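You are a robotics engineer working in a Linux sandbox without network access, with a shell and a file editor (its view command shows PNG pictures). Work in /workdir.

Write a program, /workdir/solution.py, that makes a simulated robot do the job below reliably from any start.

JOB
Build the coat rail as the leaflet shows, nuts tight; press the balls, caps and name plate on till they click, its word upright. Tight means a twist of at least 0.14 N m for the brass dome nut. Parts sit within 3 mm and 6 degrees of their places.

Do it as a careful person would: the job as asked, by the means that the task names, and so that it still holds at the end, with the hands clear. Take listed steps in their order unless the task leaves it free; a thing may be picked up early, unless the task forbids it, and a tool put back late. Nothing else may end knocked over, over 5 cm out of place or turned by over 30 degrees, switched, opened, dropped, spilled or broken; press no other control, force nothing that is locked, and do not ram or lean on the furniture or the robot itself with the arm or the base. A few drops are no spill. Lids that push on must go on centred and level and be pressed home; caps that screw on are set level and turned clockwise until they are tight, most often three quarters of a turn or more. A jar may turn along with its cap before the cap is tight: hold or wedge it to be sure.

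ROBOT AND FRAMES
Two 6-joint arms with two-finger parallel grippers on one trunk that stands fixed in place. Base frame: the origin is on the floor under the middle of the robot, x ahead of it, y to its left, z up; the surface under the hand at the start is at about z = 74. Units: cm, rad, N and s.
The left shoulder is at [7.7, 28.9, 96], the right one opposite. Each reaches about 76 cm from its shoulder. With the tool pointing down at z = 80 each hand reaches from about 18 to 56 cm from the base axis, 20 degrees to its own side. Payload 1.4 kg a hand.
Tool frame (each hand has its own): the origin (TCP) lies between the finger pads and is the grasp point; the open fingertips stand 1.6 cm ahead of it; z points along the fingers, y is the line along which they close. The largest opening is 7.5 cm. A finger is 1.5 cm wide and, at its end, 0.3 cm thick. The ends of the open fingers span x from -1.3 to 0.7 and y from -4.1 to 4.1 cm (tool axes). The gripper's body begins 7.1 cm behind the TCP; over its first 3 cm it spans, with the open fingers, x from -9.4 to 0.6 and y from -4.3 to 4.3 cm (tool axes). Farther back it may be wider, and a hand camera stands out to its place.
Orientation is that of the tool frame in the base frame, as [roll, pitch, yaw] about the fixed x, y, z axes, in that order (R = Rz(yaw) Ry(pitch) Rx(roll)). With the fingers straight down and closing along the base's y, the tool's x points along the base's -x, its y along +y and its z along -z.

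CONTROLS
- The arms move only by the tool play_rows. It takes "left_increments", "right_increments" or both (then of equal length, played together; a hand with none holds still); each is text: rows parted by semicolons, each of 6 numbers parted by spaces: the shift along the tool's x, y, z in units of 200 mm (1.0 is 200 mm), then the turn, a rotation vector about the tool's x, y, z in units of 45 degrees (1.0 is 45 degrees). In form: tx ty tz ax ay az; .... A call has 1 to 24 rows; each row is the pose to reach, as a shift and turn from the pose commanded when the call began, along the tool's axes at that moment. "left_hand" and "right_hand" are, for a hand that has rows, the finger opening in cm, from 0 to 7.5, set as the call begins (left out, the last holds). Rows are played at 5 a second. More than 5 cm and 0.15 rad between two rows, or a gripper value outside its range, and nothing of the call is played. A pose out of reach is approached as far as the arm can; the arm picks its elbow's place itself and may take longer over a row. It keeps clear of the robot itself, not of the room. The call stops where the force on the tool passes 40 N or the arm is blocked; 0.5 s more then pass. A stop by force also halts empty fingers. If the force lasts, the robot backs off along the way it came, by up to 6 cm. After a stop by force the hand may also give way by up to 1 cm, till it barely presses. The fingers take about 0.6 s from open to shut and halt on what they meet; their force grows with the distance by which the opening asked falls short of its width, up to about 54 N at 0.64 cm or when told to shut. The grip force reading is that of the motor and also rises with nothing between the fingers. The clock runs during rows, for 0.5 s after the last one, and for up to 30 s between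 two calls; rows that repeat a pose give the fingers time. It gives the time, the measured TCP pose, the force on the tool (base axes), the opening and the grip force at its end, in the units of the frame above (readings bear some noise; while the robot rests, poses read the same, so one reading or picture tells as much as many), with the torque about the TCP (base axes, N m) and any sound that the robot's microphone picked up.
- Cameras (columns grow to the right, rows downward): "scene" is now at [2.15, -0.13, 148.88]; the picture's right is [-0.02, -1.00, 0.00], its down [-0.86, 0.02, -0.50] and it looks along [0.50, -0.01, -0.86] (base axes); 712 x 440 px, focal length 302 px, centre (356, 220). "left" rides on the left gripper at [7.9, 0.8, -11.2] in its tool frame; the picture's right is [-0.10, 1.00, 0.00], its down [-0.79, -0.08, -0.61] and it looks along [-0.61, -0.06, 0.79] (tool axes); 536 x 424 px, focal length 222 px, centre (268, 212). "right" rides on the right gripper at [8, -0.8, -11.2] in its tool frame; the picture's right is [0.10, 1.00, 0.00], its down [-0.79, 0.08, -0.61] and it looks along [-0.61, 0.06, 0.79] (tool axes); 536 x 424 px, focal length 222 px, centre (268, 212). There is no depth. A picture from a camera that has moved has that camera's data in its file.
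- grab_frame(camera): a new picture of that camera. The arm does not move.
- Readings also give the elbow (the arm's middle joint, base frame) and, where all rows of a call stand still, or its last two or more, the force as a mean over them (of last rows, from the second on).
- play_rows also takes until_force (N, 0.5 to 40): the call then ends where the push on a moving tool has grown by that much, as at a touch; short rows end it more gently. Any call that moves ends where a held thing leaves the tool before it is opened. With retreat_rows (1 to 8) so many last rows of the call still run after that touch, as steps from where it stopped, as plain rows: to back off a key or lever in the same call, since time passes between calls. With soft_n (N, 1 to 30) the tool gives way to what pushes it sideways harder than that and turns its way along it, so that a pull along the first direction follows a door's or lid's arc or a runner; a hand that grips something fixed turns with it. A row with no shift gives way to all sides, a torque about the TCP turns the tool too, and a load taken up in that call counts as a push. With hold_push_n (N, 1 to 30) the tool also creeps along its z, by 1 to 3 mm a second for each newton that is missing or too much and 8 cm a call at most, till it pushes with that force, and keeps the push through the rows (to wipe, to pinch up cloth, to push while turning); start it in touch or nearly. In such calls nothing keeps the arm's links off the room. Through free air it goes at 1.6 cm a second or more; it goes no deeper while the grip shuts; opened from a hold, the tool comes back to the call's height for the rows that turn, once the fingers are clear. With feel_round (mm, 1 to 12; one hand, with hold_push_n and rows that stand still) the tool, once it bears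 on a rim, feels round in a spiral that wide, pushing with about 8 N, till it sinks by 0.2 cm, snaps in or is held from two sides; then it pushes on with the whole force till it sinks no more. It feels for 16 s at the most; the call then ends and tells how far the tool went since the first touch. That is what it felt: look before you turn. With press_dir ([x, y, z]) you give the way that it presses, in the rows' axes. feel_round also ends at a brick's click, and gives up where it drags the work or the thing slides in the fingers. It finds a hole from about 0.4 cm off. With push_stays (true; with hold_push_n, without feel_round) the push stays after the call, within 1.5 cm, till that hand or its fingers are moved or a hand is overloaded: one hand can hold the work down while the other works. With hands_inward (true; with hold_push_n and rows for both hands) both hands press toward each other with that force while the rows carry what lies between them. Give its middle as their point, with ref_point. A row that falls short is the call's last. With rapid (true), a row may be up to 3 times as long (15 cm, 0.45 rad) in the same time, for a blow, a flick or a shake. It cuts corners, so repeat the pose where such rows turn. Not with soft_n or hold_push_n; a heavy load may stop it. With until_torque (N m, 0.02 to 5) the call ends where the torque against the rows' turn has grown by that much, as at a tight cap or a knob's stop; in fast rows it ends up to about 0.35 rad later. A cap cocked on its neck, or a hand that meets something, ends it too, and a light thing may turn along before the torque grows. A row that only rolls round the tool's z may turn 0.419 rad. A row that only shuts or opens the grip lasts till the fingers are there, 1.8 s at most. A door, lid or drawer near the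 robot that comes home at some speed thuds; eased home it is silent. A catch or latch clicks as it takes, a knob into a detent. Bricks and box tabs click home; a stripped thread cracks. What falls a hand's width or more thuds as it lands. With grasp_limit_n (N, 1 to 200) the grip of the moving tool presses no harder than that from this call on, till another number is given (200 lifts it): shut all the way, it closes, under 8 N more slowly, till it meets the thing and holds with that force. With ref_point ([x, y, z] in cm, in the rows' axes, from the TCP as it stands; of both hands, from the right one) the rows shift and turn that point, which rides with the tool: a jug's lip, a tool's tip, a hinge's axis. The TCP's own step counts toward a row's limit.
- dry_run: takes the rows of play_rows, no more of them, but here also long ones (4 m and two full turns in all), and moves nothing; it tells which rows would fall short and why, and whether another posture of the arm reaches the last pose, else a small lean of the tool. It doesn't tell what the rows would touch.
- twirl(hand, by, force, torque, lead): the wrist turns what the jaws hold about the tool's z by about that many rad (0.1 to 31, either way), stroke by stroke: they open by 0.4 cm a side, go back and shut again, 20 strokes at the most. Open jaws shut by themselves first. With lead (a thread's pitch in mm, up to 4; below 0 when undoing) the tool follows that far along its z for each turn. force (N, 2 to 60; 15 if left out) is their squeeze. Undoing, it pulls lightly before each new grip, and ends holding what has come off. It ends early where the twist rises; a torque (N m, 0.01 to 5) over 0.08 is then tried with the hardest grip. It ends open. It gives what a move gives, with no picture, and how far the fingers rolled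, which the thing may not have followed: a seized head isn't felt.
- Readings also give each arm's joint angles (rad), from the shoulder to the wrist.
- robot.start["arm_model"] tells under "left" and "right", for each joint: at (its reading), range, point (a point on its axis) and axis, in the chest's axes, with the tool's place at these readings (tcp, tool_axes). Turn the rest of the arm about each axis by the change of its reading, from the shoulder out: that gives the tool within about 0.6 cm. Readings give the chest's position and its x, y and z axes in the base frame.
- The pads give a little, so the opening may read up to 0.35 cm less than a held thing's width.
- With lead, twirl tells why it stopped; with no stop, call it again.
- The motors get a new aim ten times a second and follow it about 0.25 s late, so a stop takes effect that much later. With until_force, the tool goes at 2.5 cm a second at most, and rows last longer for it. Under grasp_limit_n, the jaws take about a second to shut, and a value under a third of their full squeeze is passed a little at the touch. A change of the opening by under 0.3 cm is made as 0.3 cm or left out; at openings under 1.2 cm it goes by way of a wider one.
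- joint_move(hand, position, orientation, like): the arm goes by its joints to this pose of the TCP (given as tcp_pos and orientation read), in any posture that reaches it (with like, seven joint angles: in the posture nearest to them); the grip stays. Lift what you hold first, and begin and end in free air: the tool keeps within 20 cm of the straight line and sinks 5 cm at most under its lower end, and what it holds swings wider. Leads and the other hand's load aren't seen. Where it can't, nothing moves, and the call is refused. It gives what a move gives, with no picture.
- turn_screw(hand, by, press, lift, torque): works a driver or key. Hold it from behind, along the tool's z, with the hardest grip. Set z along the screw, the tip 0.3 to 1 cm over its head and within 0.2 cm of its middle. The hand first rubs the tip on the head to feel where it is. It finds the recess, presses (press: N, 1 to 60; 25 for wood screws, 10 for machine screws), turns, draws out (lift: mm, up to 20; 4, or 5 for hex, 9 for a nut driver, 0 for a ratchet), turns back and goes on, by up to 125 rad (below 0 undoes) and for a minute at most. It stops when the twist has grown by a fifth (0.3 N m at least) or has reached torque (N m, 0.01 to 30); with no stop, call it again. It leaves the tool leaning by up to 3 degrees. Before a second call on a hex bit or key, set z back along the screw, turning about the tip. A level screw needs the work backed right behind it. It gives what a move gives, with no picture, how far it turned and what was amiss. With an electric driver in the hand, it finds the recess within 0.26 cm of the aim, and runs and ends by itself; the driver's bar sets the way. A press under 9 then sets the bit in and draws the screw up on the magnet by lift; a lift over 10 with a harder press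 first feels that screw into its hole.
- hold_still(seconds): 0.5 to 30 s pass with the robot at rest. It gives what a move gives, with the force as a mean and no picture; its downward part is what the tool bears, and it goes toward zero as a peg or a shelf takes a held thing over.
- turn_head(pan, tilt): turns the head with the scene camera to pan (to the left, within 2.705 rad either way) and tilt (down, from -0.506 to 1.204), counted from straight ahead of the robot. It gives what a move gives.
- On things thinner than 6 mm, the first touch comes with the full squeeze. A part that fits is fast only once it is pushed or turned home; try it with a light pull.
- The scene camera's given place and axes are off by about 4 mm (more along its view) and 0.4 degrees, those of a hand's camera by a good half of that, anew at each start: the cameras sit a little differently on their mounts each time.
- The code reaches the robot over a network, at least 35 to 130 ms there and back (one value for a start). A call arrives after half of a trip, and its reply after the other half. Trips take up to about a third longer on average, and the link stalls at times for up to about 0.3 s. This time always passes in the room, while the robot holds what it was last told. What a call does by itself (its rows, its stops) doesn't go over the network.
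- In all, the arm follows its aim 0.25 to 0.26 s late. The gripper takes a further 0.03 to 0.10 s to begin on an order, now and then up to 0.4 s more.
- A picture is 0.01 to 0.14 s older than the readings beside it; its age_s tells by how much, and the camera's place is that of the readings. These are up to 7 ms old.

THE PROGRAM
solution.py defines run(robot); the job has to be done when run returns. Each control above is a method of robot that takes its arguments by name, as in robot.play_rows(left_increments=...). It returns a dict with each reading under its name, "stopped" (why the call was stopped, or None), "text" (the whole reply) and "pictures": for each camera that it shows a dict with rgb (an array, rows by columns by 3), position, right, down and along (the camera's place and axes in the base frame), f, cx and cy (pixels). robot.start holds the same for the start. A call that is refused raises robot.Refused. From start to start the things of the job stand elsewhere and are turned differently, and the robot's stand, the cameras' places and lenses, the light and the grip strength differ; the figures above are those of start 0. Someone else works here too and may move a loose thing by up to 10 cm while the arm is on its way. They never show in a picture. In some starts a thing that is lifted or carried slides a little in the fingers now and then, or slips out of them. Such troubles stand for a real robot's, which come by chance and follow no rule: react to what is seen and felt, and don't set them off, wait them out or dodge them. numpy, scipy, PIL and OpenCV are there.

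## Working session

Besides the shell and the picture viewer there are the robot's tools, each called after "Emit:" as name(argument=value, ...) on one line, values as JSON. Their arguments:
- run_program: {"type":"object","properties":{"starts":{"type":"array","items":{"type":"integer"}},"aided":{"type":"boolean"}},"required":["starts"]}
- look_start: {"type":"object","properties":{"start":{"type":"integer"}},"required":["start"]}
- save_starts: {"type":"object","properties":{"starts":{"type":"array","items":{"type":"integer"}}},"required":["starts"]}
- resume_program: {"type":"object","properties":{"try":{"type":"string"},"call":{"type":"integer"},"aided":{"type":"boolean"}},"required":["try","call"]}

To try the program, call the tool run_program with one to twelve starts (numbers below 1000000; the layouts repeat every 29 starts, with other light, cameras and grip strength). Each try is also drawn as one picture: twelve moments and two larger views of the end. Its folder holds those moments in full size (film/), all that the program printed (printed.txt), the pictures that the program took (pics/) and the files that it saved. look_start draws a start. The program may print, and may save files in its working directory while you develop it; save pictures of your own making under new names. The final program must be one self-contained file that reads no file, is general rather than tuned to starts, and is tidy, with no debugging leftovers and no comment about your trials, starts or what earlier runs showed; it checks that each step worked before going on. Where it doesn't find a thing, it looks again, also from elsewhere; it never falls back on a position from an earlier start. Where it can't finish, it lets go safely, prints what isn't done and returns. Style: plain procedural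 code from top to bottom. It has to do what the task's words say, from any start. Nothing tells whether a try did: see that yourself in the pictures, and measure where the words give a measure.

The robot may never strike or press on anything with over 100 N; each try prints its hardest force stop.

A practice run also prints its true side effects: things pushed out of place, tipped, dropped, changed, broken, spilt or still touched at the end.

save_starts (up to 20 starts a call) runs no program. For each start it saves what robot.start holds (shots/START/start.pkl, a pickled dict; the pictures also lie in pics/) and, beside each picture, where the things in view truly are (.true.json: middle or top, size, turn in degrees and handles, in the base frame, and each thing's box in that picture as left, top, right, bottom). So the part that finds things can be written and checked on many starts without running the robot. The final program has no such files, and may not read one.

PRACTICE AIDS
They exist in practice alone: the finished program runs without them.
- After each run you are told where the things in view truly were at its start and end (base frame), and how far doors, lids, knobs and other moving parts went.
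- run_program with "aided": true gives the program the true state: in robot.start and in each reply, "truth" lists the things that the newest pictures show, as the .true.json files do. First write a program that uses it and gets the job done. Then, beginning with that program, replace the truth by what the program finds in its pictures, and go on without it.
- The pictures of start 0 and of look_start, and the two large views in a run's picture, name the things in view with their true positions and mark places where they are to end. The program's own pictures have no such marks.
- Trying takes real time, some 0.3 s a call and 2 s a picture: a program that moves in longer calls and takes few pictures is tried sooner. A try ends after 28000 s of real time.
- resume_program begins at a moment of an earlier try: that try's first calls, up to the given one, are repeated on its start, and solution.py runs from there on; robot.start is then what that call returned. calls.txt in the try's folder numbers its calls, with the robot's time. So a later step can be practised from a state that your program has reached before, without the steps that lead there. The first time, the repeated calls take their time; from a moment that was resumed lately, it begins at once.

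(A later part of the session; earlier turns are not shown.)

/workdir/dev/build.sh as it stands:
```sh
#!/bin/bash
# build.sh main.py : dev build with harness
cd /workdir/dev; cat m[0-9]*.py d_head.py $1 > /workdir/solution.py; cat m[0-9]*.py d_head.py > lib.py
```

```bash
cd /workdir/dev; sed -n 2041,2422p final.py | head -c 29900
```

```text
    way = plan(part, seat, hands)
    if way is None and part.kind in ROUND:
        part.pose = tilted(part.kind, middle_of(part), UP)
        way = plan(part, None, hands)
    return way


def approach(part, seat):
    """A plan for taking a part, made after the hand that is to take it has measured it."""
    way = plan_or_askew(part, seat, SIDE)
    if way is not None and way.hand != part.hand:
        examine(part, way.hand)
        way = plan_or_askew(part, seat, [way.hand])
    if way is None:
        raise Trouble("a %s cannot be gripped" % part.kind)
    return way


def make_ready(part, seat):
    """Frees a part, and puts it down and takes it anew till it can go straight to its seat.  Returns that last plan."""
    for _ in range(9):
        blockers = strays(part, seat) or in_the_way(part)
        moved = blockers[W.rng.integers(len(blockers))] if blockers else part
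        if blockers and not proves_real(moved, part.hand):
            continue
        way = approach(moved, None if blockers else seat)
        if way.places is None:
            return way
        relay(moved, way)
        way = plan(part, seat, SIDE)
        examine(part, way.hand if way else part.hand)
    raise Trouble("a %s cannot be turned upright" % part.kind)


# ---------------------------------------------------------------- the seats

# Where on its station each kind of part sits (x, z), how far it goes down over its stud,
# pin or clip, and the height below which it is surely over them.
SEATS = {"plate": (0.5, 0, 1.5, 0.45), "hook": (STUD_X, 0.4, 1.1, 0.27), "nut": (STUD_X, 0.83, 0.67, 0.67),
         "ball": (0, 0, 0.75, 0.4), "cap": (SCREW_X, 0, 0.5, 0.17), "name": (SCREW_X, 0, 0.4, 0.16)}


def fitted(kind, index):
    return next((part for part in W.fitted if (part.kind, part.index) == (kind, index)), None)


def on_rail(kind, index):
    """A seat's pose in the rail's frame."""
    if kind == "ball":
        return fitted("hook", index).on_rail @ pose(HOOK_TIP)
    return pose([SEATS[kind][0], {"cap": SCREWS, "name": [0]}.get(kind, STATIONS)[index], SEATS[kind][1]])


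def landmarks(y, span):
    """The bare steel and the plates, nuts and caps near a place along the rail."""
    steel = []
    for piece in STEEL:
        at, level = piece.mean(0), 0
        for part in W.fitted:
            if part.kind != "ball" and abs(part.on_rail[1, 3] - at[1]) < 1:
                level = max(level, {"plate": 0.4, "hook": 0.83}.get(part.kind, 9))
        if abs(at[1] - y) < span and piece[:, 2].max() > level + 0.2:
            steel.append(np.c_[piece[:, :2], np.maximum(piece[:, 2], level), piece[:, 2] > level])
    parts = [(material(part), [apply(on_rail(part.kind, part.index), SHAPES[part.kind][0])]) for part in W.fitted
             if part.kind in ("plate", "nut", "cap") and abs(part.on_rail[1, 3] - y) < span]
    return parts + ([("steel", steel)] if steel else [])


def look_at_rail(hand, local):
    """Pictures of a place on the rail, freed of the first joint's backlash, and the rail's pose in them."""
    for _ in range(3):
        views = look_round(hand, apply(W.rail @ local, 0.7 * UP), 3)
        t, quality = fit(views, landmarks(local[1, 3], 13), W.rail, [0.25, 0.25, 0.15, 0.002, 0.002, 0.003], (7, 4, 3, 2.5))
        if np.median(quality) > 0.1:
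            for view in views:
                view.pose = pose(arm_base(hand), rot(2, view.swivel)) @ shifted(view.pose, -arm_base(hand))
            return views, t
    raise Trouble("the rail cannot be made out")


def find_seat(hand, kind, index):
    """Measures a seat.  Returns what marks it, the pose of that, and the seat's pose on it."""
    local = on_rail(kind, index)
    views, frame = look_at_rail(hand, local)
    if kind != "ball":
        return landmarks(local[1, 3], 13), frame, local
    neck = [("hook", SHAPES["hook"][1:])]
    frame = frame @ fitted("hook", index).on_rail
    frame = fit(views, neck, frame, [0.1, 0.1, 0.1, 0.01, 0.01, 0.03], (4, 2.5), slack=5e-4)[0]
    end = [("hook", [np.c_[piece, piece[:, 2] > low]]) for piece, low in ((SHAPES["hook"][-1], 5.5), (HOOK_PIN, 6.1))]
    tip = fit(views, end, frame, [0.06, 0.06, 0.06, 1e-4, 1e-4, 1e-4], (3, 2.5), slack=5e-4)[0]
    return neck, frame, inverse(frame) @ pose(apply(tip, HOOK_TIP))


def hover(index, models, frame, local):
    """Brings the held part down to just over its seat by sight.  Returns the seat as the hand sees it."""
    part, hand, kind = W.held, W.held.hand, W.held.kind
    cost = seat_effort(hand, kind, shifted(W.rail @ on_rail(kind, index), 0.2 * UP), part.grip, obstacles())[0]
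    if not np.isfinite(cost.min()):
        raise Trouble("the %s is not held fit for its seat" % kind)
    local = local @ TURNS[kind][cost.argmin()]
    ends = {"plate": [(-1.2, 0), (1.2, 0)], "hook": [(-2.4, 0), (0, 0)], "name": [(0, -1.2), (0, 1.2)]}
    points = np.pad(ends.get(kind, [(0, 0)]), ((0, 0), (0, 1)))
    seat, least = frame @ local, SEATS[kind][2] + 0.35
    above = shifted(seat, (least + 1.5) * UP) @ inverse(part.in_hand)
    travel(hand, true_pose(hand, raised(hand, above, 2.2)))
    play(hand, line(aimed(hand), above, 0.6))
    for tries, rise in enumerate([1, 0.6, 0.3, 0] + [0.8, 0.5, 0.25, 0] * 2):
        play(hand, [shifted(seat, (least + rise) * UP) @ inverse(part.in_hand)])
        seat = as_seen(look_at_held(), models, frame)[0] @ local
        miss = apply(tool(hand) @ part.in_hand, points) - apply(seat, points)
        if rise == 0 and np.linalg.norm(miss[:, :2], axis=1).max() < 0.08 + 0.01 * tries:
            break
    return seat


def about(t, centre, angles):
    """A pose turned clockwise about an upright axis."""
    return pose(centre, rot(2, -np.asarray(angles))) @ shifted(t, -centre)


def work_down(seat):
    """Lowers the held part; where it bears too early, taps round with it till it sinks on.

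    Returns whether it got down over its stud, pin or clip."""
    hand, kind = W.held.hand, W.held.kind
    start, inward = aimed(hand), np.arctan2(*(arm_base(hand) - seat[:3, 3])[1::-1])
    heights, bias = [], np.zeros(3)
    for tap in range(16):
        if tap:
            wanted = rot(2, inward + 2.4 * (tap - 1)) @ [0.11 * np.sqrt(tap), 0, 0]
            twist = 0 if kind in ROUND else 0.035 * np.sin(1.7 * (tap - 1))
            touch = shifted(about(start, seat[:3, 3], twist), wanted + bias + (aimed(hand) - start)[2, 3] * UP)
            play(hand, [shifted(aimed(hand), 0.9 * UP), *shifted(touch, np.outer([0.9, 0.45], UP))], free=False)
            bias += 0.5 * (wanted - (tool(hand) @ W.held.in_hand - seat)[:3, 3]) * [1, 1, 0]
        heights.append(lower(seat, -0.6, 4))
        if not holds():
            raise Trouble("the %s has slipped" % kind)
        if not W.snapped and np.linalg.norm((tool(hand) @ W.held.in_hand - seat)[:2, 3]) > 0.8 and heights[-1] < 0.6:
            return False
        if W.snapped or heights[-1] < SEATS[kind][3] or (kind == "cap" and heights[-1] < np.median(heights[:-1] or 0) - 0.2):
            return True
    return False


def catch_clip(seat):
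    """Sets the name plate down tilted, draws it till a corner of its hollow catches the clip, and lays it flat.

    Returns whether it sank over the clip."""
    hand, grip = W.held.hand, inverse(W.held.in_hand)
    corners = np.array([(-1, 1, 0), (1, 1, 0), (-1, -1, 0), (1, -1, 0)])
    tilted_over = seat @ pose(0.35 * corners + 0.8 * UP, turn(corners[:, [1, 0, 2]] * [-0.04, 0.12, 0])) @ grip
    cost = effort(hand, shifted(tilted_over, -0.4 * UP), W.held.grip.width, obstacles())
    for i in np.argsort(cost)[:max((cost < cost.min() + 4).sum(), 1)]:
        inward = -seat[:3, :3] @ corners[i]
        play(hand, [shifted(aimed(hand), 0.9 * UP), shifted(tilted_over[i], 0.3 * UP), tilted_over[i]])
        play(hand, [tilted_over[i]])
        height, start = lower(seat, -0.3, 2.5), tool(hand)
        shares = np.minimum(np.arange(8) / 6, 1)
        play(hand, [pushing(hand, shifted(start, 0.45 * k * inward), 3.3 * k * inward - UP) for k in shares], free=False)
        flat = pose((tool(hand) @ W.held.in_hand)[:3, 3] - 0.2 * UP, seat[:3, :3]) @ grip
        play(hand, [pushing(hand, t, 2.2 * inward - 4 * UP) for t in line(tool(hand), flat, 1, 0.04)], free=False)
        play(hand, [pushing(hand, pose(tool(hand)[:3, 3], flat[:3, :3]), -4 * UP)], free=False)
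        if not holds():
            raise Trouble("the name has slipped")
        if W.snapped or height_over(seat) < height - 0.11:
            return True
    return False


def press_on(seat):
    """Presses a ball, a cap or the name plate home, ever harder.  Returns whether it snapped in."""
    hand = W.held.hand
    if not (catch_clip if W.held.kind == "name" else work_down)(seat):
        return False
    # The wrist gives way across this line, and is led that way to keep the push upright.
    start, stiff = aimed(hand), unit(tool(hand)[:3, :3] @ (HAND + WRIST * UP))
    for _ in range(22):
        if W.snapped or force(hand)[2] > 32 or np.linalg.norm(force(hand)) > 37 or height_over(seat) < -1.2:
            break
        aside = force(hand) * [1, 1, 0]
        if not play(hand, [shifted(aimed(hand), (aside - (aside @ stiff) * stiff) / 20 - 0.25 * UP)], free=False):
            break
    pressed = force(hand)[2] > 12
    if not W.snapped:
        play(hand, line(aimed(hand), start, 0.7), free=False)
    if W.snapped or not pressed:
        return W.snapped
    let_go(hand)
    raise Trouble("a %s does not snap in" % W.parts[-1].kind)


# How far to either side fingers that straddle a hook can turn.
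STRADDLE = 0.115


def turned_from(start, hand):
    """How far a hand is turned clockwise from a pose."""
    return (1 - turn_of(tool(hand)[:3, :3] @ start[:3, :3].T)[2]) % (2 * np.pi) - 1


def screw_on(seat):
    """Starts a nut on its stud and turns it down, stroke by stroke.  Returns whether it got tight."""
    part, hand = W.held, W.held.hand
    turns = pose(seat[:3, 3] + 0.2 * UP, W.rail[:3, :3]) @ TURNS["nut"]
    steps, cost = free_strokes(effort(hand, turns @ inverse(part.in_hand), part.grip.width, obstacles()))
    first = cost.argmin()
    span, ahead = (np.radians(10 * steps[first]), 0) if steps[first] else (2 * STRADDLE, STRADDLE)
    lower(seat, -0.1, 5)
    begun = wrap(yaw_of(turns[first]) + ahead - np.arctan2(-tool(hand)[0, 1], tool(hand)[1, 1]))
    centre = (tool(hand) @ part.in_hand)[:3, 3]
    start, turned, stops = about(tool(hand), centre, -begun), 0, 0
    if begun < 0.3:
        play(hand, [about(aimed(hand), centre, -begun)], free=False)
        begun = 0
    angles = np.linspace(0, max(span - begun, 0), int(span / 0.13) + 2)
    play(hand, about(aimed(hand), centre, angles), free=False, until_torque=0.3)
    if not is_fast():
        return False
    angles = np.linspace(0, span, int(span / 0.26) + 2)
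    while turned < 80:
        stroke = about(shifted(start, -min(turned / 63, 0.55) * UP), centre, angles)
        back = stroke[angles < turned_from(start, hand) - 0.05][::-1]
        play(hand, np.r_[[aimed(hand)], back, stroke[:1]], 3.1, free=False, rapid=True)
        opened = turned_from(start, hand)
        if force(hand)[2] < 5:
            # The hand creeps off over many strokes, and is drawn back while it is free.
            W.aim[hand] = shifted(W.aim[hand], 0.3 * (read_pose(hand) - W.aim[hand])[:3, 3])
        if stops:
            play(hand, stroke[:1], 0, free=False)
            slowly = np.arange(0, min(0.65 * span, 0.9), min(0.1 * span, 0.06))
            free = play(hand, about(stroke[0], centre, slowly[1:]), free=False, until_torque=0.2)
        else:
            free = play(hand, np.r_[stroke[[0, 0]], stroke], 0, free=False, rapid=True, until_torque=0.14)
        gained = turned_from(start, hand) - opened
        turned += max(gained, 0.1)
        if not holds():
            raise Trouble("a nut has come off")
        stops = 0 if free else stops + 1
        if stops >= (3 if turned > 30 else 8) and gained < 0.2:
            return True
    let_go(hand)
    raise Trouble("a nut does not get tight")


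def on_seat(kind, index):
    """The part that is seen to lie on a seat, or None."""
    local = on_rail(kind, index)
    part = SimpleNamespace(kind=kind, colour=PLATES[index] if kind == "plate" else None, index=index, pose=W.rail @ local,
                           hand=nearest_hand(apply(W.rail, local[:3, 3])))
    for _ in range(3 if W.fast or W.snapped else 1):
        views, frame = look_at_rail(part.hand, local)
        spread = [0.3, 0.3, 0.3, 0.03, 0.03, 1e-4 if kind in ROUND else 0.05]
        part.pose, quality = fit(views, outline(part), frame @ local @ pose(0.2 * UP), spread, (9, 6, 4, 2.5), slack=5e-4)
        part.off = inverse(frame @ local) @ part.pose
        if np.median(quality) > 0.2:
            part.on_rail = local @ part.off
            return part
    W.fast = W.snapped = False
    return None


def is_home(part):
    """Whether a part that lies on its seat is fast and in its place."""
    in_place = np.abs(part.off[:3, 3]).max() < 0.3 and np.linalg.norm(turn_of(part.off[:3, :3])) < 0.15
    return W.snapped if part.kind in ("ball", "cap", "name") else in_place and (W.fast or part.kind != "nut")


# ------------------------------------------------------------------ the job

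FITTING = {"plate": work_down, "hook": work_down, "nut": screw_on, "ball": press_on, "cap": press_on, "name": press_on}
# The leaflet's steps, in their order.
STEPS = [(kind, index) for kind in FITTING for index in range({"cap": 2, "name": 1}.get(kind, 4))]
# What has to be on a station before a kind of part goes on.
NEEDS = {"hook": "plate", "nut": "hook", "ball": "nut"}


def put_aside():
    """Puts the held part on the table, upright if that can be."""
    rests = rot(2, np.radians(np.arange(0, 360, 15)))[:, None] @ np.array(RESTS[W.held.kind])
    places, crowding = free_places(W.held.kind, rests, obstacles())
    lift_off()
    put_down(places.reshape(-1, 4, 4), (crowding - places[..., 2, 2]).ravel())


def release(hand):
    """Sets whatever a hand still holds down right below it, and lifts the hand."""
    if W.held and gap(hand) > 0.3:
        lower(pose(TABLE * UP), -2, 4)
        if holds():
            return let_go(hand)
        play(hand, [tool(hand)], max(gap(hand) + 0.8, 2), free=False)
    lift(hand, 3)


def recover():
    """Frees the working hand after a mishap."""
    if W.working:
        W.lost = tool(W.working)[:3, 3]
        with suppress(*W.mishaps):
            if holds():
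                return put_aside()
        with suppress(*W.mishaps):
            release(W.working)
    W.held = None


def gather():
    """Brings in the parts that lie behind the rail, while the hands can still pass over it."""
    for seen in [part for part in W.parts if within(middle_of(part), W.rail @ pose([25, 0, 0]), (20, 22))]:
        try:
            part = confirm(look_from_head(), seen.kind, seen.colour, middle_of(seen), middle_of(seen))
            if part is not None:
                part = fetch(part)
                relay(part, approach(part, None))
        except W.mishaps:
            recover()


def fit_part(kind, index, part):
    """Fits a part to its seat: the one that already lies there, or else a loose one."""
    seat = W.rail @ on_rail(kind, index)
    if part is None:
        part = fetch(find_loose(kind, PLATES[index] if kind == "plate" else None, seat[:3, 3]))
    else:
        seen = find_parts(look_from_head())
        W.parts = [one for one in seen if np.linalg.norm(middle_of(one) - middle_of(part)) > 2] + [part]
        if not is_on(part, seat):
            examine(part, part.hand)
    lies_on = is_on(part, seat)
    way = approach(part, seat) if lies_on else make_ready(part, seat)
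    marks = find_seat(way.hand, kind, index)
    grasp(part, way)
    W.fast = lies_on and FITTING[kind](shifted(way.pose, (seat - way.pose)[2, 3] * UP))
    for _ in range(3):
        if not W.fast:
            take_up()
            seat = hover(index, *marks)
            W.fast = FITTING[kind](seat)
    if not W.fast:
        raise Trouble("a %s does not go on" % kind)
    let_go(part.hand)


def do_step(kind, index):
    """Tries a step, each time in a somewhat different way, till its part is fast and seen in its place."""
    W.fast, W.snapped, W.mirages, W.lost = False, False, [], W.rail[:3, 3]
    for attempt in range(14 if W.reply["clock"] < 7000 else 4):
        W.whim = min(0.4 * attempt, 2)
        try:
            part = on_seat(kind, index) if attempt else None
            if part is None or not is_home(part):
                fit_part(kind, index, part)
                part = on_seat(kind, index)
            if part is None or not is_home(part):
                raise Trouble("the %s does not sit in its place" % kind)
            part.pose = W.rail @ part.on_rail
            W.fitted.append(part)
            return
        except W.mishaps as trouble:
            reason = str(trouble)
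            recover()
    print("Gave up on %s %d: %s" % (kind, index + 1, reason))


def run(robot):
    begin(robot)
    try:
        calibrate()
        gather()
        for kind, index in STEPS:
            if kind not in NEEDS or fitted(NEEDS[kind], index):
                do_step(kind, index)
    except W.mishaps as trouble:
        print("Stopped:", trouble)
    for _ in range(3):
        try:
            park()
        except W.mishaps:
            recover()
    undone = ["%s %d" % (kind, index + 1) for kind, index in STEPS if not fitted(kind, index)]
    print("Not done: " + ", ".join(undone) if undone else "The coat rail is built.")
```

```bash
cd /workdir/dev; ./build.sh z2.py; cp ../solution.py old/solution_049.py; mkdir -p old/049; cp m[0-9]*.py old/049/; python -c "import ast;ast.parse(open('/workdir/solution.py').read())"; tail -5 ../solution.py
```

```text
    vars(W).update(pickle.load(open("/workdir/runs/%s/ck/%d.pkl" % (run, calls[0] if call is None else calls[call] if call < 0 else call), "rb")))


def run(robot):
    harness(robot, run_job)
```

Emit:
run_program(starts=[299,300,310,291,298,306,314,313,305,307,328,339], aided=false)

```text
start 299: the program ran to its end; ended at 4265 s after 2354 calls; force stops 0; side effects: none; picture: runs/049_start299/film.png
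truly, at the start (base frame, cm): red back plate middle [48.0, 10.5, 75.7], turned -90.0 degrees; swan neck hook middle [57.6, 38.1, 77.3], turned -90.0 degrees; yellow back plate middle [48.0, 24.5, 75.7], turned -90.0 degrees; swan neck hook middle [79.7, 41.4, 77.3], turned 12.0 degrees; green back plate middle [48.0, 3.5, 75.7], turned -90.0 degrees; swan neck hook middle [73.5, 42.2, 77.3], turned 16.0 degrees; blue back plate middle [48.0, 17.5, 75.7], turned -90.0 degrees; swan neck hook middle [62.2, 49.4, 77.3], turned 71.0 degrees; brass dome nut middle [41.8, -15.6, 74.9], turned -138.0 degrees; white ball middle [43.5, -6.9, 75.0], turned -169.0 degrees; brass dome nut middle [66.2, -28.8, 75.7], turned -125.0 degrees; white ball middle [47.3, -3.8, 75.0], turned 89.0 degrees; brass dome nut middle [75.1, -31.7, 74.9], turned 73.0 degrees; white ball middle [52.8, -10.3, 75.0], turned -160.0 degrees; brass dome nut middle [40.7, 0.5, 74.9], turned -44.0 degrees; white ball middle [51.0, -26.1, 75.9], turned -138.0 degrees
truly, at the end (base frame, cm): red back plate middle [64.6, 24.4, 76.8], turned -90.0 degrees; swan neck hook middle [63.1, 24.5, 80.3], turned -90.0 degrees; yellow back plate middle [64.7, 16.4, 76.8], turned -90.0 degrees; swan neck hook middle [85.2, 45.1, 74.8], turned 163.0 degrees; green back plate middle [64.7, 3.4, 76.8], turned -89.0 degrees; swan neck hook middle [63.2, 3.5, 80.3], turned -89.0 degrees; blue back plate middle [64.7, -4.5, 76.8], turned -90.0 degrees; swan neck hook middle [63.2, 16.5, 80.3], turned -91.0 degrees; brass dome nut middle [65.9, 16.4, 78.3], turned -112.0 degrees; white ball middle [61.6, 3.4, 84.0], turned -112.0 degrees; brass dome nut middle [65.9, 3.4, 78.3], turned -107.0 degrees; white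 ball middle [61.6, 16.5, 84.0], turned 159.0 degrees; brass dome nut middle [75.1, -31.7, 74.9], turned 73.0 degrees; white ball middle [61.5, 24.5, 84.0], turned -138.0 degrees; brass dome nut middle [65.9, 24.4, 78.3], turned -32.0 degrees; white ball middle [51.1, -26.1, 75.9], turned -138.0 degrees
Gave up on hook 4: a hook cannot be gripped
Not done: hook 4, nut 4, ball 4

start 300: the program ran to its end; ended at 3629 s after 2331 calls; force stops 0; side effects: none; picture: runs/049_start300/film.png
truly, at the start (base frame, cm): red back plate middle [42.7, 15.9, 75.7], turned -91.0 degrees; swan neck hook middle [80.1, 47.1, 77.3], turned -48.0 degrees; yellow back plate middle [42.9, 29.9, 75.7], turned -91.0 degrees; swan neck hook middle [38.8, 45.2, 77.3], turned 123.0 degrees; green back plate middle [42.6, 8.9, 75.7], turned -91.0 degrees; swan neck hook middle [55.1, 56.6, 77.3], turned 38.0 degrees; blue back plate middle [42.8, 22.9, 75.7], turned -91.0 degrees; brass dome nut middle [53.6, -21.9, 75.7], turned -54.0 degrees; white ball middle [40.2, 2.6, 75.1], turned 165.0 degrees; brass dome nut middle [70.2, -22.1, 74.9], turned -1.0 degrees; white ball middle [61.2, -30.0, 75.9], turned 12.0 degrees; brass dome nut middle [45.1, -10.3, 74.9], turned -163.0 degrees; white ball middle [47.7, 4.9, 75.2], turned -146.0 degrees; brass dome nut middle [42.4, -33.2, 74.9], turned 87.0 degrees; white ball middle [44.9, 8.8, 76.9], turned -45.0 degrees; copper cover cap middle [57.1, -27.3, 76.3], turned -91.0 degrees
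truly, at the end (base frame, cm): red back plate middle [59.7, 29.5, 76.8], turned -90.0 degrees; swan neck hook middle [58.2, 21.5, 80.3], turned -90.0 degrees; yellow back plate middle [59.7, 21.4, 76.8], turned -90.0 degrees; swan neck hook middle [58.1, 8.4, 80.3], turned -90.0 degrees; green back plate middle [59.6, 8.5, 76.8], turned -90.0 degrees; swan neck hook middle [58.1, 29.5, 80.3], turned -91.0 degrees; blue back plate middle [59.7, 0.5, 76.8], turned -91.0 degrees; swan neck hook middle [58.2, 0.5, 80.3], turned -92.0 degrees; brass dome nut middle [60.8, 0.5, 78.3], turned -93.0 degrees; white ball middle [56.5, 8.4, 84.0], turned -114.0 degrees; brass dome nut middle [60.8, 21.5, 78.3], turned -25.0 degrees; white ball middle [56.6, 0.6, 84.0], turned -29.0 degrees; brass dome nut middle [60.8, 29.5, 78.3], turned -75.0 degrees; white ball middle [56.5, 21.5, 84.0], turned -164.0 degrees; brass dome nut middle [60.8, 8.5, 78.3], turned 79.0 degrees; white ball middle [56.5, 29.5, 84.0], turned -84.0 degrees
The coat rail is built.

start 310: the program ran to its end; ended at 3883 s after 2496 calls; force stops 0; side effects: none; picture: runs/049_start310/film.png
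truly, at the start (base frame, cm): red back plate middle [48.1, 15.3, 75.7], turned -80.0 degrees; swan neck hook middle [68.4, 43.3, 77.3], turned -66.0 degrees; yellow back plate middle [45.7, 29.1, 75.7], turned -80.0 degrees; swan neck hook middle [52.8, 47.3, 77.3], turned -81.0 degrees; green back plate middle [49.4, 8.4, 75.7], turned -80.0 degrees; swan neck hook middle [52.5, 40.8, 77.3], turned -89.0 degrees; blue back plate middle [46.9, 22.2, 75.7], turned -80.0 degrees; swan neck hook middle [45.2, 51.8, 77.3], turned -8.0 degrees; brass dome nut middle [47.7, -2.6, 74.9], turned 154.0 degrees; white ball middle [69.9, -34.2, 75.0], turned 80.0 degrees; brass dome nut middle [46.8, -31.2, 74.9], turned -100.0 degrees; white ball middle [57.3, -10.8, 75.0], turned 53.0 degrees; brass dome nut middle [43.2, -8.0, 74.9], turned 133.0 degrees; white ball middle [75.2, -15.7, 75.0], turned 144.0 degrees; brass dome nut middle [51.2, -33.8, 74.9], turned 0.0 degrees; white ball middle [51.2, -30.0, 75.0], turned -165.0 degrees
truly, at the end (base frame, cm): red back plate middle [64.7, 29.5, 76.8], turned -90.0 degrees; swan neck hook middle [63.2, 29.5, 80.3], turned -89.0 degrees; yellow back plate middle [64.7, 21.6, 76.8], turned -90.0 degrees; swan neck hook middle [63.2, 8.6, 80.3], turned -91.0 degrees; green back plate middle [64.7, 8.6, 76.8], turned -90.0 degrees; swan neck hook middle [63.1, 21.6, 80.3], turned -90.0 degrees; blue back plate middle [64.7, 0.5, 76.8], turned -90.0 degrees; swan neck hook middle [63.2, 0.6, 80.3], turned -91.0 degrees; brass dome nut middle [65.9, 29.5, 78.3], turned 138.0 degrees; white ball middle [61.6, 0.6, 84.0], turned 89.0 degrees; brass dome nut middle [65.9, 8.5, 78.3], turned -113.0 degrees; white ball middle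 [61.5, 29.5, 84.0], turned 111.0 degrees; brass dome nut middle [65.9, 21.5, 78.3], turned -178.0 degrees; white ball middle [61.5, 21.6, 84.0], turned 128.0 degrees; brass dome nut middle [65.9, 0.5, 78.3], turned -45.0 degrees; white ball middle [61.6, 8.6, 84.0], turned -177.0 degrees
The coat rail is built.

start 291: the program ran to its end; ended at 2561 s after 1618 calls; force stops 0; side effects: none; picture: runs/049_start291/film.png
truly, at the start (base frame, cm): red back plate middle [36.9, 14.2, 75.7], turned -93.0 degrees; swan neck hook middle [34.2, 42.4, 77.3], turned 47.0 degrees; yellow back plate middle [37.6, 28.2, 75.7], turned -93.0 degrees; swan neck hook middle [38.9, 63.1, 77.3], turned 2.0 degrees; green back plate middle [36.5, 7.2, 75.7], turned -93.0 degrees; swan neck hook middle [37.3, 51.4, 77.3], turned -136.0 degrees; blue back plate middle [37.2, 21.2, 75.7], turned -93.0 degrees; swan neck hook middle [56.9, 51.5, 77.3], turned -177.0 degrees; brass dome nut middle [45.8, 12.0, 74.9], turned 116.0 degrees; white ball middle [51.5, -29.0, 75.0], turned 72.0 degrees; brass dome nut middle [30.5, -8.6, 74.9], turned -130.0 degrees; white ball middle [56.9, -5.1, 75.0], turned -17.0 degrees; brass dome nut middle [39.8, -4.6, 74.9], turned 73.0 degrees; white ball middle [41.2, -26.9, 75.0], turned 115.0 degrees; brass dome nut middle [43.0, 7.2, 74.9], turned -142.0 degrees; white ball middle [69.7, -10.9, 75.0], turned -158.0 degrees
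truly, at the end (base frame, cm): red back plate middle [54.6, 34.5, 76.8], turned -90.0 degrees; swan neck hook middle [53.1, 26.5, 80.3], turned -91.0 degrees; yellow back plate middle [54.7, 26.5, 76.8], turned -90.0 degrees; swan neck hook middle [53.1, 5.5, 80.3], turned -89.0 degrees; green back plate middle [54.6, 13.5, 76.8], turned -90.0 degrees; swan neck hook middle [53.2, 13.5, 80.3], turned -90.0 degrees; blue back plate middle [54.6, 5.6, 76.8], turned -91.0 degrees; swan neck hook middle [53.2, 34.5, 80.3], turned -90.0 degrees; brass dome nut middle [55.9, 34.5, 78.3], turned 138.0 degrees; white ball middle [51.5, 5.5, 84.0], turned 51.0 degrees; white ball middle [51.6, 34.5, 84.0], turned -57.0 degrees; brass dome nut middle [55.8, 13.5, 78.3], turned 152.0 degrees; white ball middle [51.6, 13.5, 84.0], turned -174.0 degrees; brass dome nut middle [55.8, 26.5, 78.3], turned -95.0 degrees; white ball middle [51.5, 26.5, 84.0], turned -159.0 degrees; copper cover cap middle [54.0, 0.8, 77.2], turned 39.0 degrees
The coat rail is built.

start 298: the program ran to its end; ended at 2471 s after 1578 calls; force stops 0; side effects: none; picture: runs/049_start298/film.png
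truly, at the start (base frame, cm): red back plate middle [32.0, 28.9, 75.7], turned -92.0 degrees; swan neck hook middle [31.3, 56.5, 77.3], turned -29.0 degrees; yellow back plate middle [32.6, 42.9, 75.7], turned -92.0 degrees; swan neck hook middle [40.6, 65.4, 77.3], turned -124.0 degrees; green back plate middle [31.7, 21.9, 75.7], turned -92.0 degrees; blue back plate middle [32.3, 35.9, 75.7], turned -92.0 degrees; swan neck hook middle [55.5, 61.1, 77.3], turned 60.0 degrees; brass dome nut middle [51.7, -4.7, 75.7], turned -30.0 degrees; white ball middle [40.5, -19.6, 75.0], turned 28.0 degrees; brass dome nut middle [47.8, -18.2, 74.9], turned -9.0 degrees; white ball middle [61.7, -2.4, 75.0], turned 162.0 degrees; brass dome nut middle [64.7, 7.9, 74.8], turned -59.0 degrees; white ball middle [25.9, 3.9, 75.0], turned -101.0 degrees; brass dome nut middle [27.6, -2.0, 74.9], turned -78.0 degrees; white ball middle [39.5, 22.3, 75.0], turned 73.0 degrees; copper cover cap middle [47.8, -11.8, 76.3], turned -88.0 degrees
truly, at the end (base frame, cm): red back plate middle [49.6, 44.5, 76.8], turned -90.0 degrees; swan neck hook middle [48.1, 36.6, 80.3], turned -90.0 degrees; yellow back plate middle [49.7, 36.6, 76.8], turned -90.0 degrees; swan neck hook middle [48.1, 23.5, 80.3], turned -91.0 degrees; green back plate middle [49.7, 23.5, 76.8], turned -90.0 degrees; swan neck hook middle [48.2, 15.6, 80.3], turned -90.0 degrees; blue back plate middle [49.7, 15.6, 76.8], turned -90.0 degrees; swan neck hook middle [48.2, 44.6, 80.3], turned -92.0 degrees; brass dome nut middle [50.8, 15.5, 78.3], turned -174.0 degrees; white ball middle [46.6, 15.6, 84.0], turned 78.0 degrees; brass dome nut middle [50.8, 23.5, 78.3], turned -40.0 degrees; white ball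 middle [46.5, 23.6, 84.0], turned 142.0 degrees; brass dome nut middle [50.8, 44.5, 78.3], turned 62.0 degrees; white ball middle [46.5, 36.6, 84.0], turned -11.0 degrees; brass dome nut middle [50.8, 36.5, 78.3], turned -50.0 degrees; white ball middle [46.6, 44.6, 84.0], turned 63.0 degrees
The coat rail is built.

start 306: the program ran to its end; ended at 2399 s after 1531 calls; force stops 0; side effects: none; picture: runs/049_start306/film.png
truly, at the start (base frame, cm): red back plate middle [31.2, 21.0, 75.7], turned -101.0 degrees; swan neck hook middle [42.7, 58.6, 77.3], turned 155.0 degrees; yellow back plate middle [33.9, 34.8, 75.7], turned -101.0 degrees; swan neck hook middle [59.2, 57.1, 77.3], turned 110.0 degrees; green back plate middle [29.9, 14.2, 75.7], turned -101.0 degrees; blue back plate middle [32.5, 27.9, 75.7], turned -101.0 degrees; swan neck hook middle [29.6, 55.4, 77.3], turned -162.0 degrees; brass dome nut middle [30.5, 15.3, 76.7], turned -10.0 degrees; white ball middle [57.9, 5.2, 75.0], turned 55.0 degrees; brass dome nut middle [27.3, -2.4, 74.9], turned -175.0 degrees; white ball middle [50.1, -1.9, 75.0], turned 115.0 degrees; brass dome nut middle [61.4, -12.8, 74.9], turned 98.0 degrees; white ball middle [33.3, 3.5, 75.0], turned -112.0 degrees; brass dome nut middle [36.2, -19.1, 75.7], turned 73.0 degrees; white ball middle [34.7, -23.6, 75.0], turned -114.0 degrees; copper cover cap middle [49.9, -17.4, 76.3], turned -91.0 degrees
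truly, at the end (base frame, cm): red back plate middle [49.7, 39.6, 76.8], turned -91.0 degrees; swan neck hook middle [48.2, 31.5, 80.3], turned -91.0 degrees; yellow back plate middle [49.7, 31.5, 76.8], turned -90.0 degrees; swan neck hook middle [48.1, 39.5, 80.3], turned -90.0 degrees; green back plate middle [49.6, 18.5, 76.8], turned -90.0 degrees; swan neck hook middle [48.2, 10.5, 80.3], turned -91.0 degrees; blue back plate middle [49.7, 10.5, 76.8], turned -90.0 degrees; swan neck hook middle [48.2, 18.5, 80.3], turned -90.0 degrees; brass dome nut middle [50.8, 10.5, 78.3], turned -147.0 degrees; white ball middle [46.5, 39.5, 84.0], turned 24.0 degrees; brass dome nut middle [50.8, 39.5, 78.3], turned -62.0 degrees; white ball middle [46.6, 18.5, 84.0], turned 165.0 degrees; brass dome nut middle [50.8, 31.5, 78.3], turned -39.0 degrees; white ball middle [46.6, 31.5, 84.0], turned -21.0 degrees; brass dome nut middle [50.8, 18.5, 78.3], turned 83.0 degrees; white ball middle [46.5, 10.6, 84.0], turned -165.0 degrees
The coat rail is built.

start 314: the program ran to its end; ended at 2357 s after 1560 calls; force stops 0; side effects: none; picture: runs/049_start314/film.png
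truly, at the start (base frame, cm): red back plate middle [27.0, 24.9, 75.7], turned -97.0 degrees; swan neck hook middle [54.5, 36.4, 77.3], turned 176.0 degrees; yellow back plate middle [28.7, 38.8, 75.7], turned -97.0 degrees; green back plate middle [26.2, 17.9, 75.7], turned -97.0 degrees; swan neck hook middle [47.3, 52.9, 77.3], turned -99.0 degrees; blue back plate middle [27.9, 31.8, 75.7], turned -97.0 degrees; swan neck hook middle [43.6, 63.0, 77.3], turned -75.0 degrees; brass dome nut middle [28.4, -3.8, 74.9], turned 127.0 degrees; white ball middle [58.1, -15.2, 75.0], turned 27.0 degrees; brass dome nut middle [20.7, 6.7, 74.9], turned 8.0 degrees; white ball middle [46.8, -29.3, 75.0], turned -67.0 degrees; brass dome nut middle [26.7, -20.3, 74.9], turned -78.0 degrees; white ball middle [30.4, 23.0, 76.9], turned -143.0 degrees; brass dome nut middle [24.7, 23.0, 76.6], turned 180.0 degrees; white ball middle [54.6, -9.4, 75.0], turned 89.0 degrees; copper cover cap middle [44.3, -21.1, 76.3], turned -90.0 degrees
truly, at the end (base frame, cm): red back plate middle [44.6, 34.5, 76.8], turned -90.0 degrees; swan neck hook middle [43.1, 34.5, 80.3], turned -89.0 degrees; yellow back plate middle [44.6, 26.5, 76.8], turned -90.0 degrees; swan neck hook middle [43.1, 13.6, 80.3], turned -90.0 degrees; green back plate middle [44.6, 13.6, 76.8], turned -90.0 degrees; swan neck hook middle [43.1, 26.5, 80.3], turned -89.0 degrees; blue back plate middle [44.6, 5.5, 76.8], turned -90.0 degrees; swan neck hook middle [43.1, 5.5, 80.3], turned -90.0 degrees; brass dome nut middle [45.8, 13.5, 78.3], turned -39.0 degrees; white ball middle [41.5, 26.4, 84.0], turned 33.0 degrees; brass dome nut middle [45.8, 26.5, 78.3], turned -38.0 degrees; white ball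 middle [41.5, 13.6, 84.0], turned -96.0 degrees; brass dome nut middle [45.8, 5.5, 78.3], turned 30.0 degrees; white ball middle [41.5, 5.5, 84.0], turned 82.0 degrees; brass dome nut middle [45.8, 34.5, 78.3], turned -3.0 degrees; white ball middle [41.5, 34.5, 84.0], turned 58.0 degrees
The coat rail is built.

start 313: the program ran to its end; ended at 2284 s after 1469 calls; force stops 0; side effects: none; picture: runs/049_start313/film.png
truly, at the start (base frame, cm): red back plate middle [32.8, 24.6, 75.7], turned -88.0 degrees; swan neck hook middle [46.5, 55.4, 77.3], turned -159.0 degrees; yellow back plate middle [32.3, 38.6, 75.7], turned -88.0 degrees; swan neck hook middle [56.6, 61.6, 77.3], turned 72.0 degrees; green back plate middle [33.1, 17.6, 75.7], turned -88.0 degrees; swan neck hook middle [32.5, 50.8, 77.3], turned -142.0 degrees; blue back plate middle [32.6, 31.6, 75.7], turned -88.0 degrees; brass dome nut middle [34.1, -2.8, 74.8], turned 9.0 degrees; white ball middle [27.0, -14.1, 75.0], turned -62.0 degrees; brass dome nut middle [35.6, 13.8, 76.3], turned -176.0 degrees; white ball middle [37.4, 1.9, 75.0], turned -121.0 degrees; brass dome nut middle [46.6, -10.6, 75.7], turned 26.0 degrees; white ball middle [61.0, 0.7, 75.0], turned -107.0 degrees; brass dome nut middle [49.2, -23.5, 74.9], turned -134.0 degrees; white ball middle [63.2, -4.5, 75.0], turned 41.0 degrees; copper cover cap middle [49.5, -17.4, 76.3], turned -91.0 degrees
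truly, at the end (base frame, cm): red back plate middle [49.6, 39.5, 76.8], turned -91.0 degrees; swan neck hook middle [48.2, 39.6, 80.3], turned -92.0 degrees; yellow back plate middle [49.6, 31.5, 76.8], turned -90.0 degrees; swan neck hook middle [48.2, 18.6, 80.3], turned -90.0 degrees; green back plate middle [49.7, 18.5, 76.8], turned -90.0 degrees; swan neck hook middle [48.1, 31.6, 80.3], turned -91.0 degrees; blue back plate middle [49.7, 10.5, 76.8], turned -90.0 degrees; swan neck hook middle [48.2, 10.5, 80.3], turned -90.0 degrees; brass dome nut middle [50.8, 31.5, 78.3], turned -124.0 degrees; white ball middle [46.6, 10.5, 84.0], turned -1.0 degrees; brass dome nut middle [50.9, 39.5, 78.3], turned 115.0 degrees; white ball middle [46.5, 39.6, 84.0], turned -41.0 degrees; brass dome nut middle [50.8, 18.5, 78.3], turned 141.0 degrees; white ball middle [46.5, 31.6, 84.0], turned -138.0 degrees; brass dome nut middle [50.8, 10.5, 78.3], turned -60.0 degrees; white ball middle [46.5, 18.5, 84.0], turned 131.0 degrees
The coat rail is built.

start 305: the program ran to its end; ended at 2527 s after 1583 calls; force stops 0; side effects: none; picture: runs/049_start305/film.png
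truly, at the start (base frame, cm): red back plate middle [25.3, 24.3, 75.7], turned -90.0 degrees; swan neck hook middle [57.1, 48.9, 77.3], turned 93.0 degrees; yellow back plate middle [25.2, 38.3, 75.7], turned -90.0 degrees; swan neck hook middle [28.9, 49.9, 77.3], turned 70.0 degrees; green back plate middle [25.3, 17.3, 75.7], turned -90.0 degrees; swan neck hook middle [39.4, 53.1, 77.3], turned 72.0 degrees; blue back plate middle [25.3, 31.3, 75.7], turned -90.0 degrees; swan neck hook middle [63.4, 53.8, 77.3], turned 98.0 degrees; brass dome nut middle [53.7, 11.3, 74.9], turned -41.0 degrees; white ball middle [31.4, 0.9, 75.0], turned 6.0 degrees; brass dome nut middle [57.3, -17.4, 74.9], turned 138.0 degrees; white ball middle [39.6, -27.0, 75.0], turned -119.0 degrees; brass dome nut middle [38.1, -19.2, 75.7], turned 26.0 degrees; white ball middle [57.0, -1.6, 75.0], turned 63.0 degrees; brass dome nut middle [25.3, 22.8, 76.7], turned 148.0 degrees; white ball middle [39.3, -5.5, 75.1], turned -176.0 degrees
truly, at the end (base frame, cm): red back plate middle [44.6, 34.6, 76.8], turned -90.0 degrees; swan neck hook middle [43.1, 34.5, 80.3], turned -90.0 degrees; yellow back plate middle [44.5, 26.5, 76.8], turned -90.0 degrees; swan neck hook middle [43.0, 13.6, 80.3], turned -90.0 degrees; green back plate middle [44.5, 13.6, 76.8], turned -90.0 degrees; swan neck hook middle [43.1, 26.6, 80.3], turned -91.0 degrees; blue back plate middle [44.5, 5.6, 76.8], turned -90.0 degrees; swan neck hook middle [43.1, 5.6, 80.3], turned -90.0 degrees; brass dome nut middle [45.8, 34.5, 78.3], turned 135.0 degrees; white ball middle [41.5, 34.5, 84.0], turned 26.0 degrees; brass dome nut middle [45.8, 26.5, 78.3], turned -12.0 degrees; white ball middle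 [41.4, 13.6, 84.0], turned 41.0 degrees; brass dome nut middle [45.8, 13.5, 78.3], turned 74.0 degrees; white ball middle [41.5, 5.6, 84.0], turned 14.0 degrees; white ball middle [41.4, 26.6, 84.0], turned 4.0 degrees; copper cover cap middle [44.0, 0.8, 77.2], turned -179.0 degrees
The coat rail is built.

start 307: the program ran to its end; ended at 2195 s after 1430 calls; force stops 0; side effects: none; picture: runs/049_start307/film.png
truly, at the start (base frame, cm): red back plate middle [34.6, 12.3, 75.7], turned -93.0 degrees; swan neck hook middle [55.2, 64.2, 77.3], turned -113.0 degrees; yellow back plate middle [35.3, 26.3, 75.7], turned -93.0 degrees; swan neck hook middle [32.2, 41.3, 77.3], turned -13.0 degrees; green back plate middle [34.2, 5.4, 75.7], turned -93.0 degrees; swan neck hook middle [39.7, 42.6, 77.3], turned 176.0 degrees; blue back plate middle [34.9, 19.3, 75.7], turned -93.0 degrees; swan neck hook middle [44.6, 51.1, 77.3], turned 99.0 degrees; brass dome nut middle [31.2, -7.3, 74.9], turned 155.0 degrees; white ball middle [26.5, -10.3, 75.0], turned -19.0 degrees; brass dome nut middle [43.6, -18.8, 75.7], turned -31.0 degrees; white ball middle [31.3, -17.0, 75.0], turned -155.0 degrees; brass dome nut middle [52.9, -9.7, 74.9], turned -11.0 degrees; white ball middle [43.2, -10.2, 75.0], turned 110.0 degrees; brass dome nut middle [24.5, 2.7, 74.9], turned -35.0 degrees; white ball middle [36.4, 2.5, 76.6], turned -75.0 degrees
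truly, at the end (base frame, cm): red back plate middle [49.6, 29.5, 76.8], turned -90.0 degrees; swan neck hook middle [48.1, 0.5, 80.3], turned -90.0 degrees; yellow back plate middle [49.6, 21.5, 76.8], turned -90.0 degrees; swan neck hook middle [48.1, 21.5, 80.3], turned -90.0 degrees; green back plate middle [49.6, 8.5, 76.8], turned -90.0 degrees; swan neck hook middle [48.2, 29.5, 80.3], turned -90.0 degrees; blue back plate middle [49.6, 0.6, 76.8], turned -90.0 degrees; swan neck hook middle [48.1, 8.6, 80.3], turned -90.0 degrees; white ball middle [46.6, 29.5, 84.0], turned 92.0 degrees; white ball middle [46.5, 0.5, 84.0], turned -114.0 degrees; brass dome nut middle [50.8, 21.5, 78.3], turned -172.0 degrees; white ball middle [46.5, 8.6, 84.0], turned 169.0 degrees; brass dome nut middle [50.8, 29.5, 78.3], turned 96.0 degrees; white ball middle [46.5, 21.5, 84.0], turned 160.0 degrees; copper cover cap middle [49.0, -4.2, 77.2], turned -166.0 degrees; copper cover cap middle [49.0, 34.2, 77.2], turned -109.0 degrees
The coat rail is built.

start 328: the program ran to its end; ended at 4347 s after 2485 calls; force stops 0; side effects: none; picture: runs/049_start328/film.png
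truly, at the start (base frame, cm): red back plate middle [48.0, 10.5, 75.7], turned -90.0 degrees; swan neck hook middle [57.6, 38.1, 77.3], turned -90.0 degrees; yellow back plate middle [48.0, 24.5, 75.7], turned -90.0 degrees; swan neck hook middle [79.7, 41.4, 77.3], turned 12.0 degrees; green back plate middle [48.0, 3.5, 75.7], turned -90.0 degrees; swan neck hook middle [73.5, 42.2, 77.3], turned 16.0 degrees; blue back plate middle [48.0, 17.5, 75.7], turned -90.0 degrees; swan neck hook middle [62.2, 49.4, 77.3], turned 71.0 degrees; brass dome nut middle [41.8, -15.6, 74.9], turned -138.0 degrees; white ball middle [43.5, -6.9, 75.0], turned -169.0 degrees; brass dome nut middle [66.2, -28.8, 75.7], turned -125.0 degrees; white ball middle [47.3, -3.8, 75.0], turned 89.0 degrees; brass dome nut middle [75.1, -31.7, 74.9], turned 73.0 degrees; white ball middle [52.8, -10.3, 75.0], turned -160.0 degrees; brass dome nut middle [40.7, 0.5, 74.9], turned -44.0 degrees; white ball middle [51.0, -26.1, 75.9], turned -138.0 degrees
truly, at the end (base frame, cm): red back plate middle [64.7, 24.5, 76.8], turned -91.0 degrees; swan neck hook middle [63.2, 24.5, 80.3], turned -90.0 degrees; yellow back plate middle [64.7, 16.6, 76.8], turned -91.0 degrees; swan neck hook middle [84.6, 42.0, 74.8], turned -177.0 degrees; green back plate middle [64.7, 3.6, 76.8], turned -90.0 degrees; swan neck hook middle [63.2, 16.5, 80.3], turned -89.0 degrees; blue back plate middle [64.7, -4.5, 76.8], turned -89.0 degrees; swan neck hook middle [63.2, 3.6, 80.3], turned -90.0 degrees; brass dome nut middle [65.9, 16.5, 78.3], turned -140.0 degrees; white ball middle [61.6, 3.6, 84.0], turned -178.0 degrees; brass dome nut middle [65.9, 3.5, 78.3], turned -171.0 degrees; white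 ball middle [61.5, 24.5, 84.0], turned 70.0 degrees; brass dome nut middle [75.1, -31.7, 74.9], turned 73.0 degrees; white ball middle [61.6, 16.5, 84.0], turned -136.0 degrees; brass dome nut middle [65.9, 24.5, 78.3], turned -28.0 degrees; white ball middle [51.0, -26.1, 75.9], turned -138.0 degrees
Gave up on hook 4: a hook cannot be gripped
Not done: hook 4, nut 4, ball 4

start 339: the program ran to its end; ended at 4923 s after 2793 calls; force stops 0; side effects: none; picture: runs/049_start339/film.png
truly, at the start (base frame, cm): red back plate middle [48.1, 15.3, 75.7], turned -80.0 degrees; swan neck hook middle [68.4, 43.3, 77.3], turned -66.0 degrees; yellow back plate middle [45.7, 29.1, 75.7], turned -80.0 degrees; swan neck hook middle [52.8, 47.3, 77.3], turned -81.0 degrees; green back plate middle [49.4, 8.4, 75.7], turned -80.0 degrees; swan neck hook middle [52.5, 40.8, 77.3], turned -89.0 degrees; blue back plate middle [46.9, 22.2, 75.7], turned -80.0 degrees; swan neck hook middle [45.2, 51.8, 77.3], turned -8.0 degrees; brass dome nut middle [47.7, -2.6, 74.9], turned 154.0 degrees; white ball middle [69.9, -34.2, 75.0], turned 80.0 degrees; brass dome nut middle [46.8, -31.2, 74.9], turned -100.0 degrees; white ball middle [57.3, -10.8, 75.0], turned 53.0 degrees; brass dome nut middle [43.2, -8.0, 74.9], turned 133.0 degrees; white ball middle [75.2, -15.7, 75.0], turned 144.0 degrees; brass dome nut middle [51.2, -33.8, 74.9], turned 0.0 degrees; white ball middle [51.2, -30.0, 75.0], turned -165.0 degrees
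truly, at the end (base frame, cm): red back plate middle [64.7, 29.5, 76.8], turned -90.0 degrees; swan neck hook middle [63.1, 29.6, 80.3], turned -90.0 degrees; yellow back plate middle [64.7, 21.5, 76.8], turned -90.0 degrees; swan neck hook middle [63.2, 8.5, 80.3], turned -90.0 degrees; green back plate middle [64.6, 8.5, 76.8], turned -89.0 degrees; swan neck hook middle [63.1, 21.5, 80.3], turned -90.0 degrees; blue back plate middle [64.6, 0.5, 76.8], turned -90.0 degrees; swan neck hook middle [63.2, 0.6, 80.3], turned -90.0 degrees; brass dome nut middle [65.9, 29.5, 78.3], turned -88.0 degrees; white ball middle [61.6, 8.5, 84.0], turned 89.0 degrees; brass dome nut middle [65.9, 8.5, 78.3], turned 18.0 degrees; white ball middle [61.5, 29.6, 84.0], turned 111.0 degrees; brass dome nut middle [65.9, 21.5, 78.3], turned -127.0 degrees; white ball middle [61.5, 0.6, 84.0], turned -165.0 degrees; brass dome nut middle [65.9, 0.5, 78.3], turned 43.0 degrees; white ball middle [61.5, 21.5, 84.0], turned 113.0 degrees
The coat rail is built.
```

```bash
cd /workdir/dev; cat tr.sh; for s in 299 328; do echo == $s; grep -n "CHECKPOINT" ../runs/049_start$s/log.txt | sed -n 1,16p | cut -c1-100; done
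```

```text
#!/bin/bash
# tr.sh RUNPREFIX : troubles per start
for d in /workdir/runs/$1_start*; do echo "== $(basename $d) $(grep END $d/log.txt | sed 's/END//') hovers $(grep -c 'CHECKPOINT hover' $d/log.txt) snaps $(grep -c 'heard: snap' $d/log.txt)"
grep -E "TROUBLE|MIRAGE|GAVE UP|CHECK FAILED|ASIDE|Traceback|heard: [^s]|left the tool" $d/log.txt | sed -E 's/^\[([0-9]+) [0-9]+\]/\1/; s/ +>> play_rows.*left the tool.*/ LEFT/; s/ +>> .*(heard: [a-z ]*).*/ \1/; s/TROUBLE //; s/  +/ /g' | cut -c1-70 | tr '\n' ';'; echo; done
== 299
4:[67 101] CHECKPOINT calibrated call 67 cpu 19 real 194
30:[106 167] CHECKPOINT hover plate 0 call 106 cpu 30 real 306
45:[127 192] CHECKPOINT done plate 0 call 127 cpu 30 real 352
70:[167 250] CHECKPOINT hover plate 1 call 167 cpu 40 real 458
85:[187 272] CHECKPOINT done plate 1 call 187 cpu 40 real 503
121:[237 337] CHECKPOINT hover plate 2 call 237 cpu 50 real 629
136:[257 359] CHECKPOINT done plate 2 call 257 cpu 50 real 666
158:[298 437] CHECKPOINT hover plate 3 call 298 cpu 62 real 803
174:[319 460] CHECKPOINT done plate 3 call 319 cpu 63 real 851
207:[366 520] CHECKPOINT hover hook 0 call 366 cpu 73 real 943
221:[385 540] CHECKPOINT done hook 0 call 385 cpu 73 real 986
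261:[463 677] CHECKPOINT hover hook 1 call 463 cpu 93 real 1194
275:[482 698] CHECKPOINT done hook 1 call 482 cpu 93 real 1245
348:[636 1028] CHECKPOINT hover hook 2 call 636 cpu 181 real 1735
363:[656 1050] CHECKPOINT done hook 2 call 656 cpu 181 real 1775
432:[897 2030] CHECKPOINT done hook 3 call 897 cpu 1152 real 3527
== 328
4:[67 97] CHECKPOINT calibrated call 67 cpu 20 real 185
23:[98 157] CHECKPOINT hover plate 0 call 98 cpu 28 real 295
37:[118 179] CHECKPOINT done plate 0 call 118 cpu 28 real 340
54:[150 231] CHECKPOINT hover plate 1 call 150 cpu 38 real 436
69:[170 253] CHECKPOINT done plate 1 call 170 cpu 39 real 478
87:[203 304] CHECKPOINT hover plate 2 call 203 cpu 45 real 561
104:[225 326] CHECKPOINT done plate 2 call 225 cpu 46 real 612
128:[291 455] CHECKPOINT hover plate 3 call 291 cpu 64 real 806
159:[327 493] CHECKPOINT done plate 3 call 327 cpu 64 real 906
176:[359 539] CHECKPOINT hover hook 0 call 359 cpu 71 real 973
190:[378 560] CHECKPOINT done hook 0 call 378 cpu 71 real 1007
278:[559 923] CHECKPOINT hover hook 1 call 559 cpu 142 real 1549
291:[577 942] CHECKPOINT done hook 1 call 577 cpu 143 real 1592
330:[657 1077] CHECKPOINT hover hook 2 call 657 cpu 155 real 1764
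347:[679 1101] CHECKPOINT done hook 2 call 679 cpu 156 real 1811
416:[919 2072] CHECKPOINT done hook 3 call 919 cpu 1126 real 3542
```

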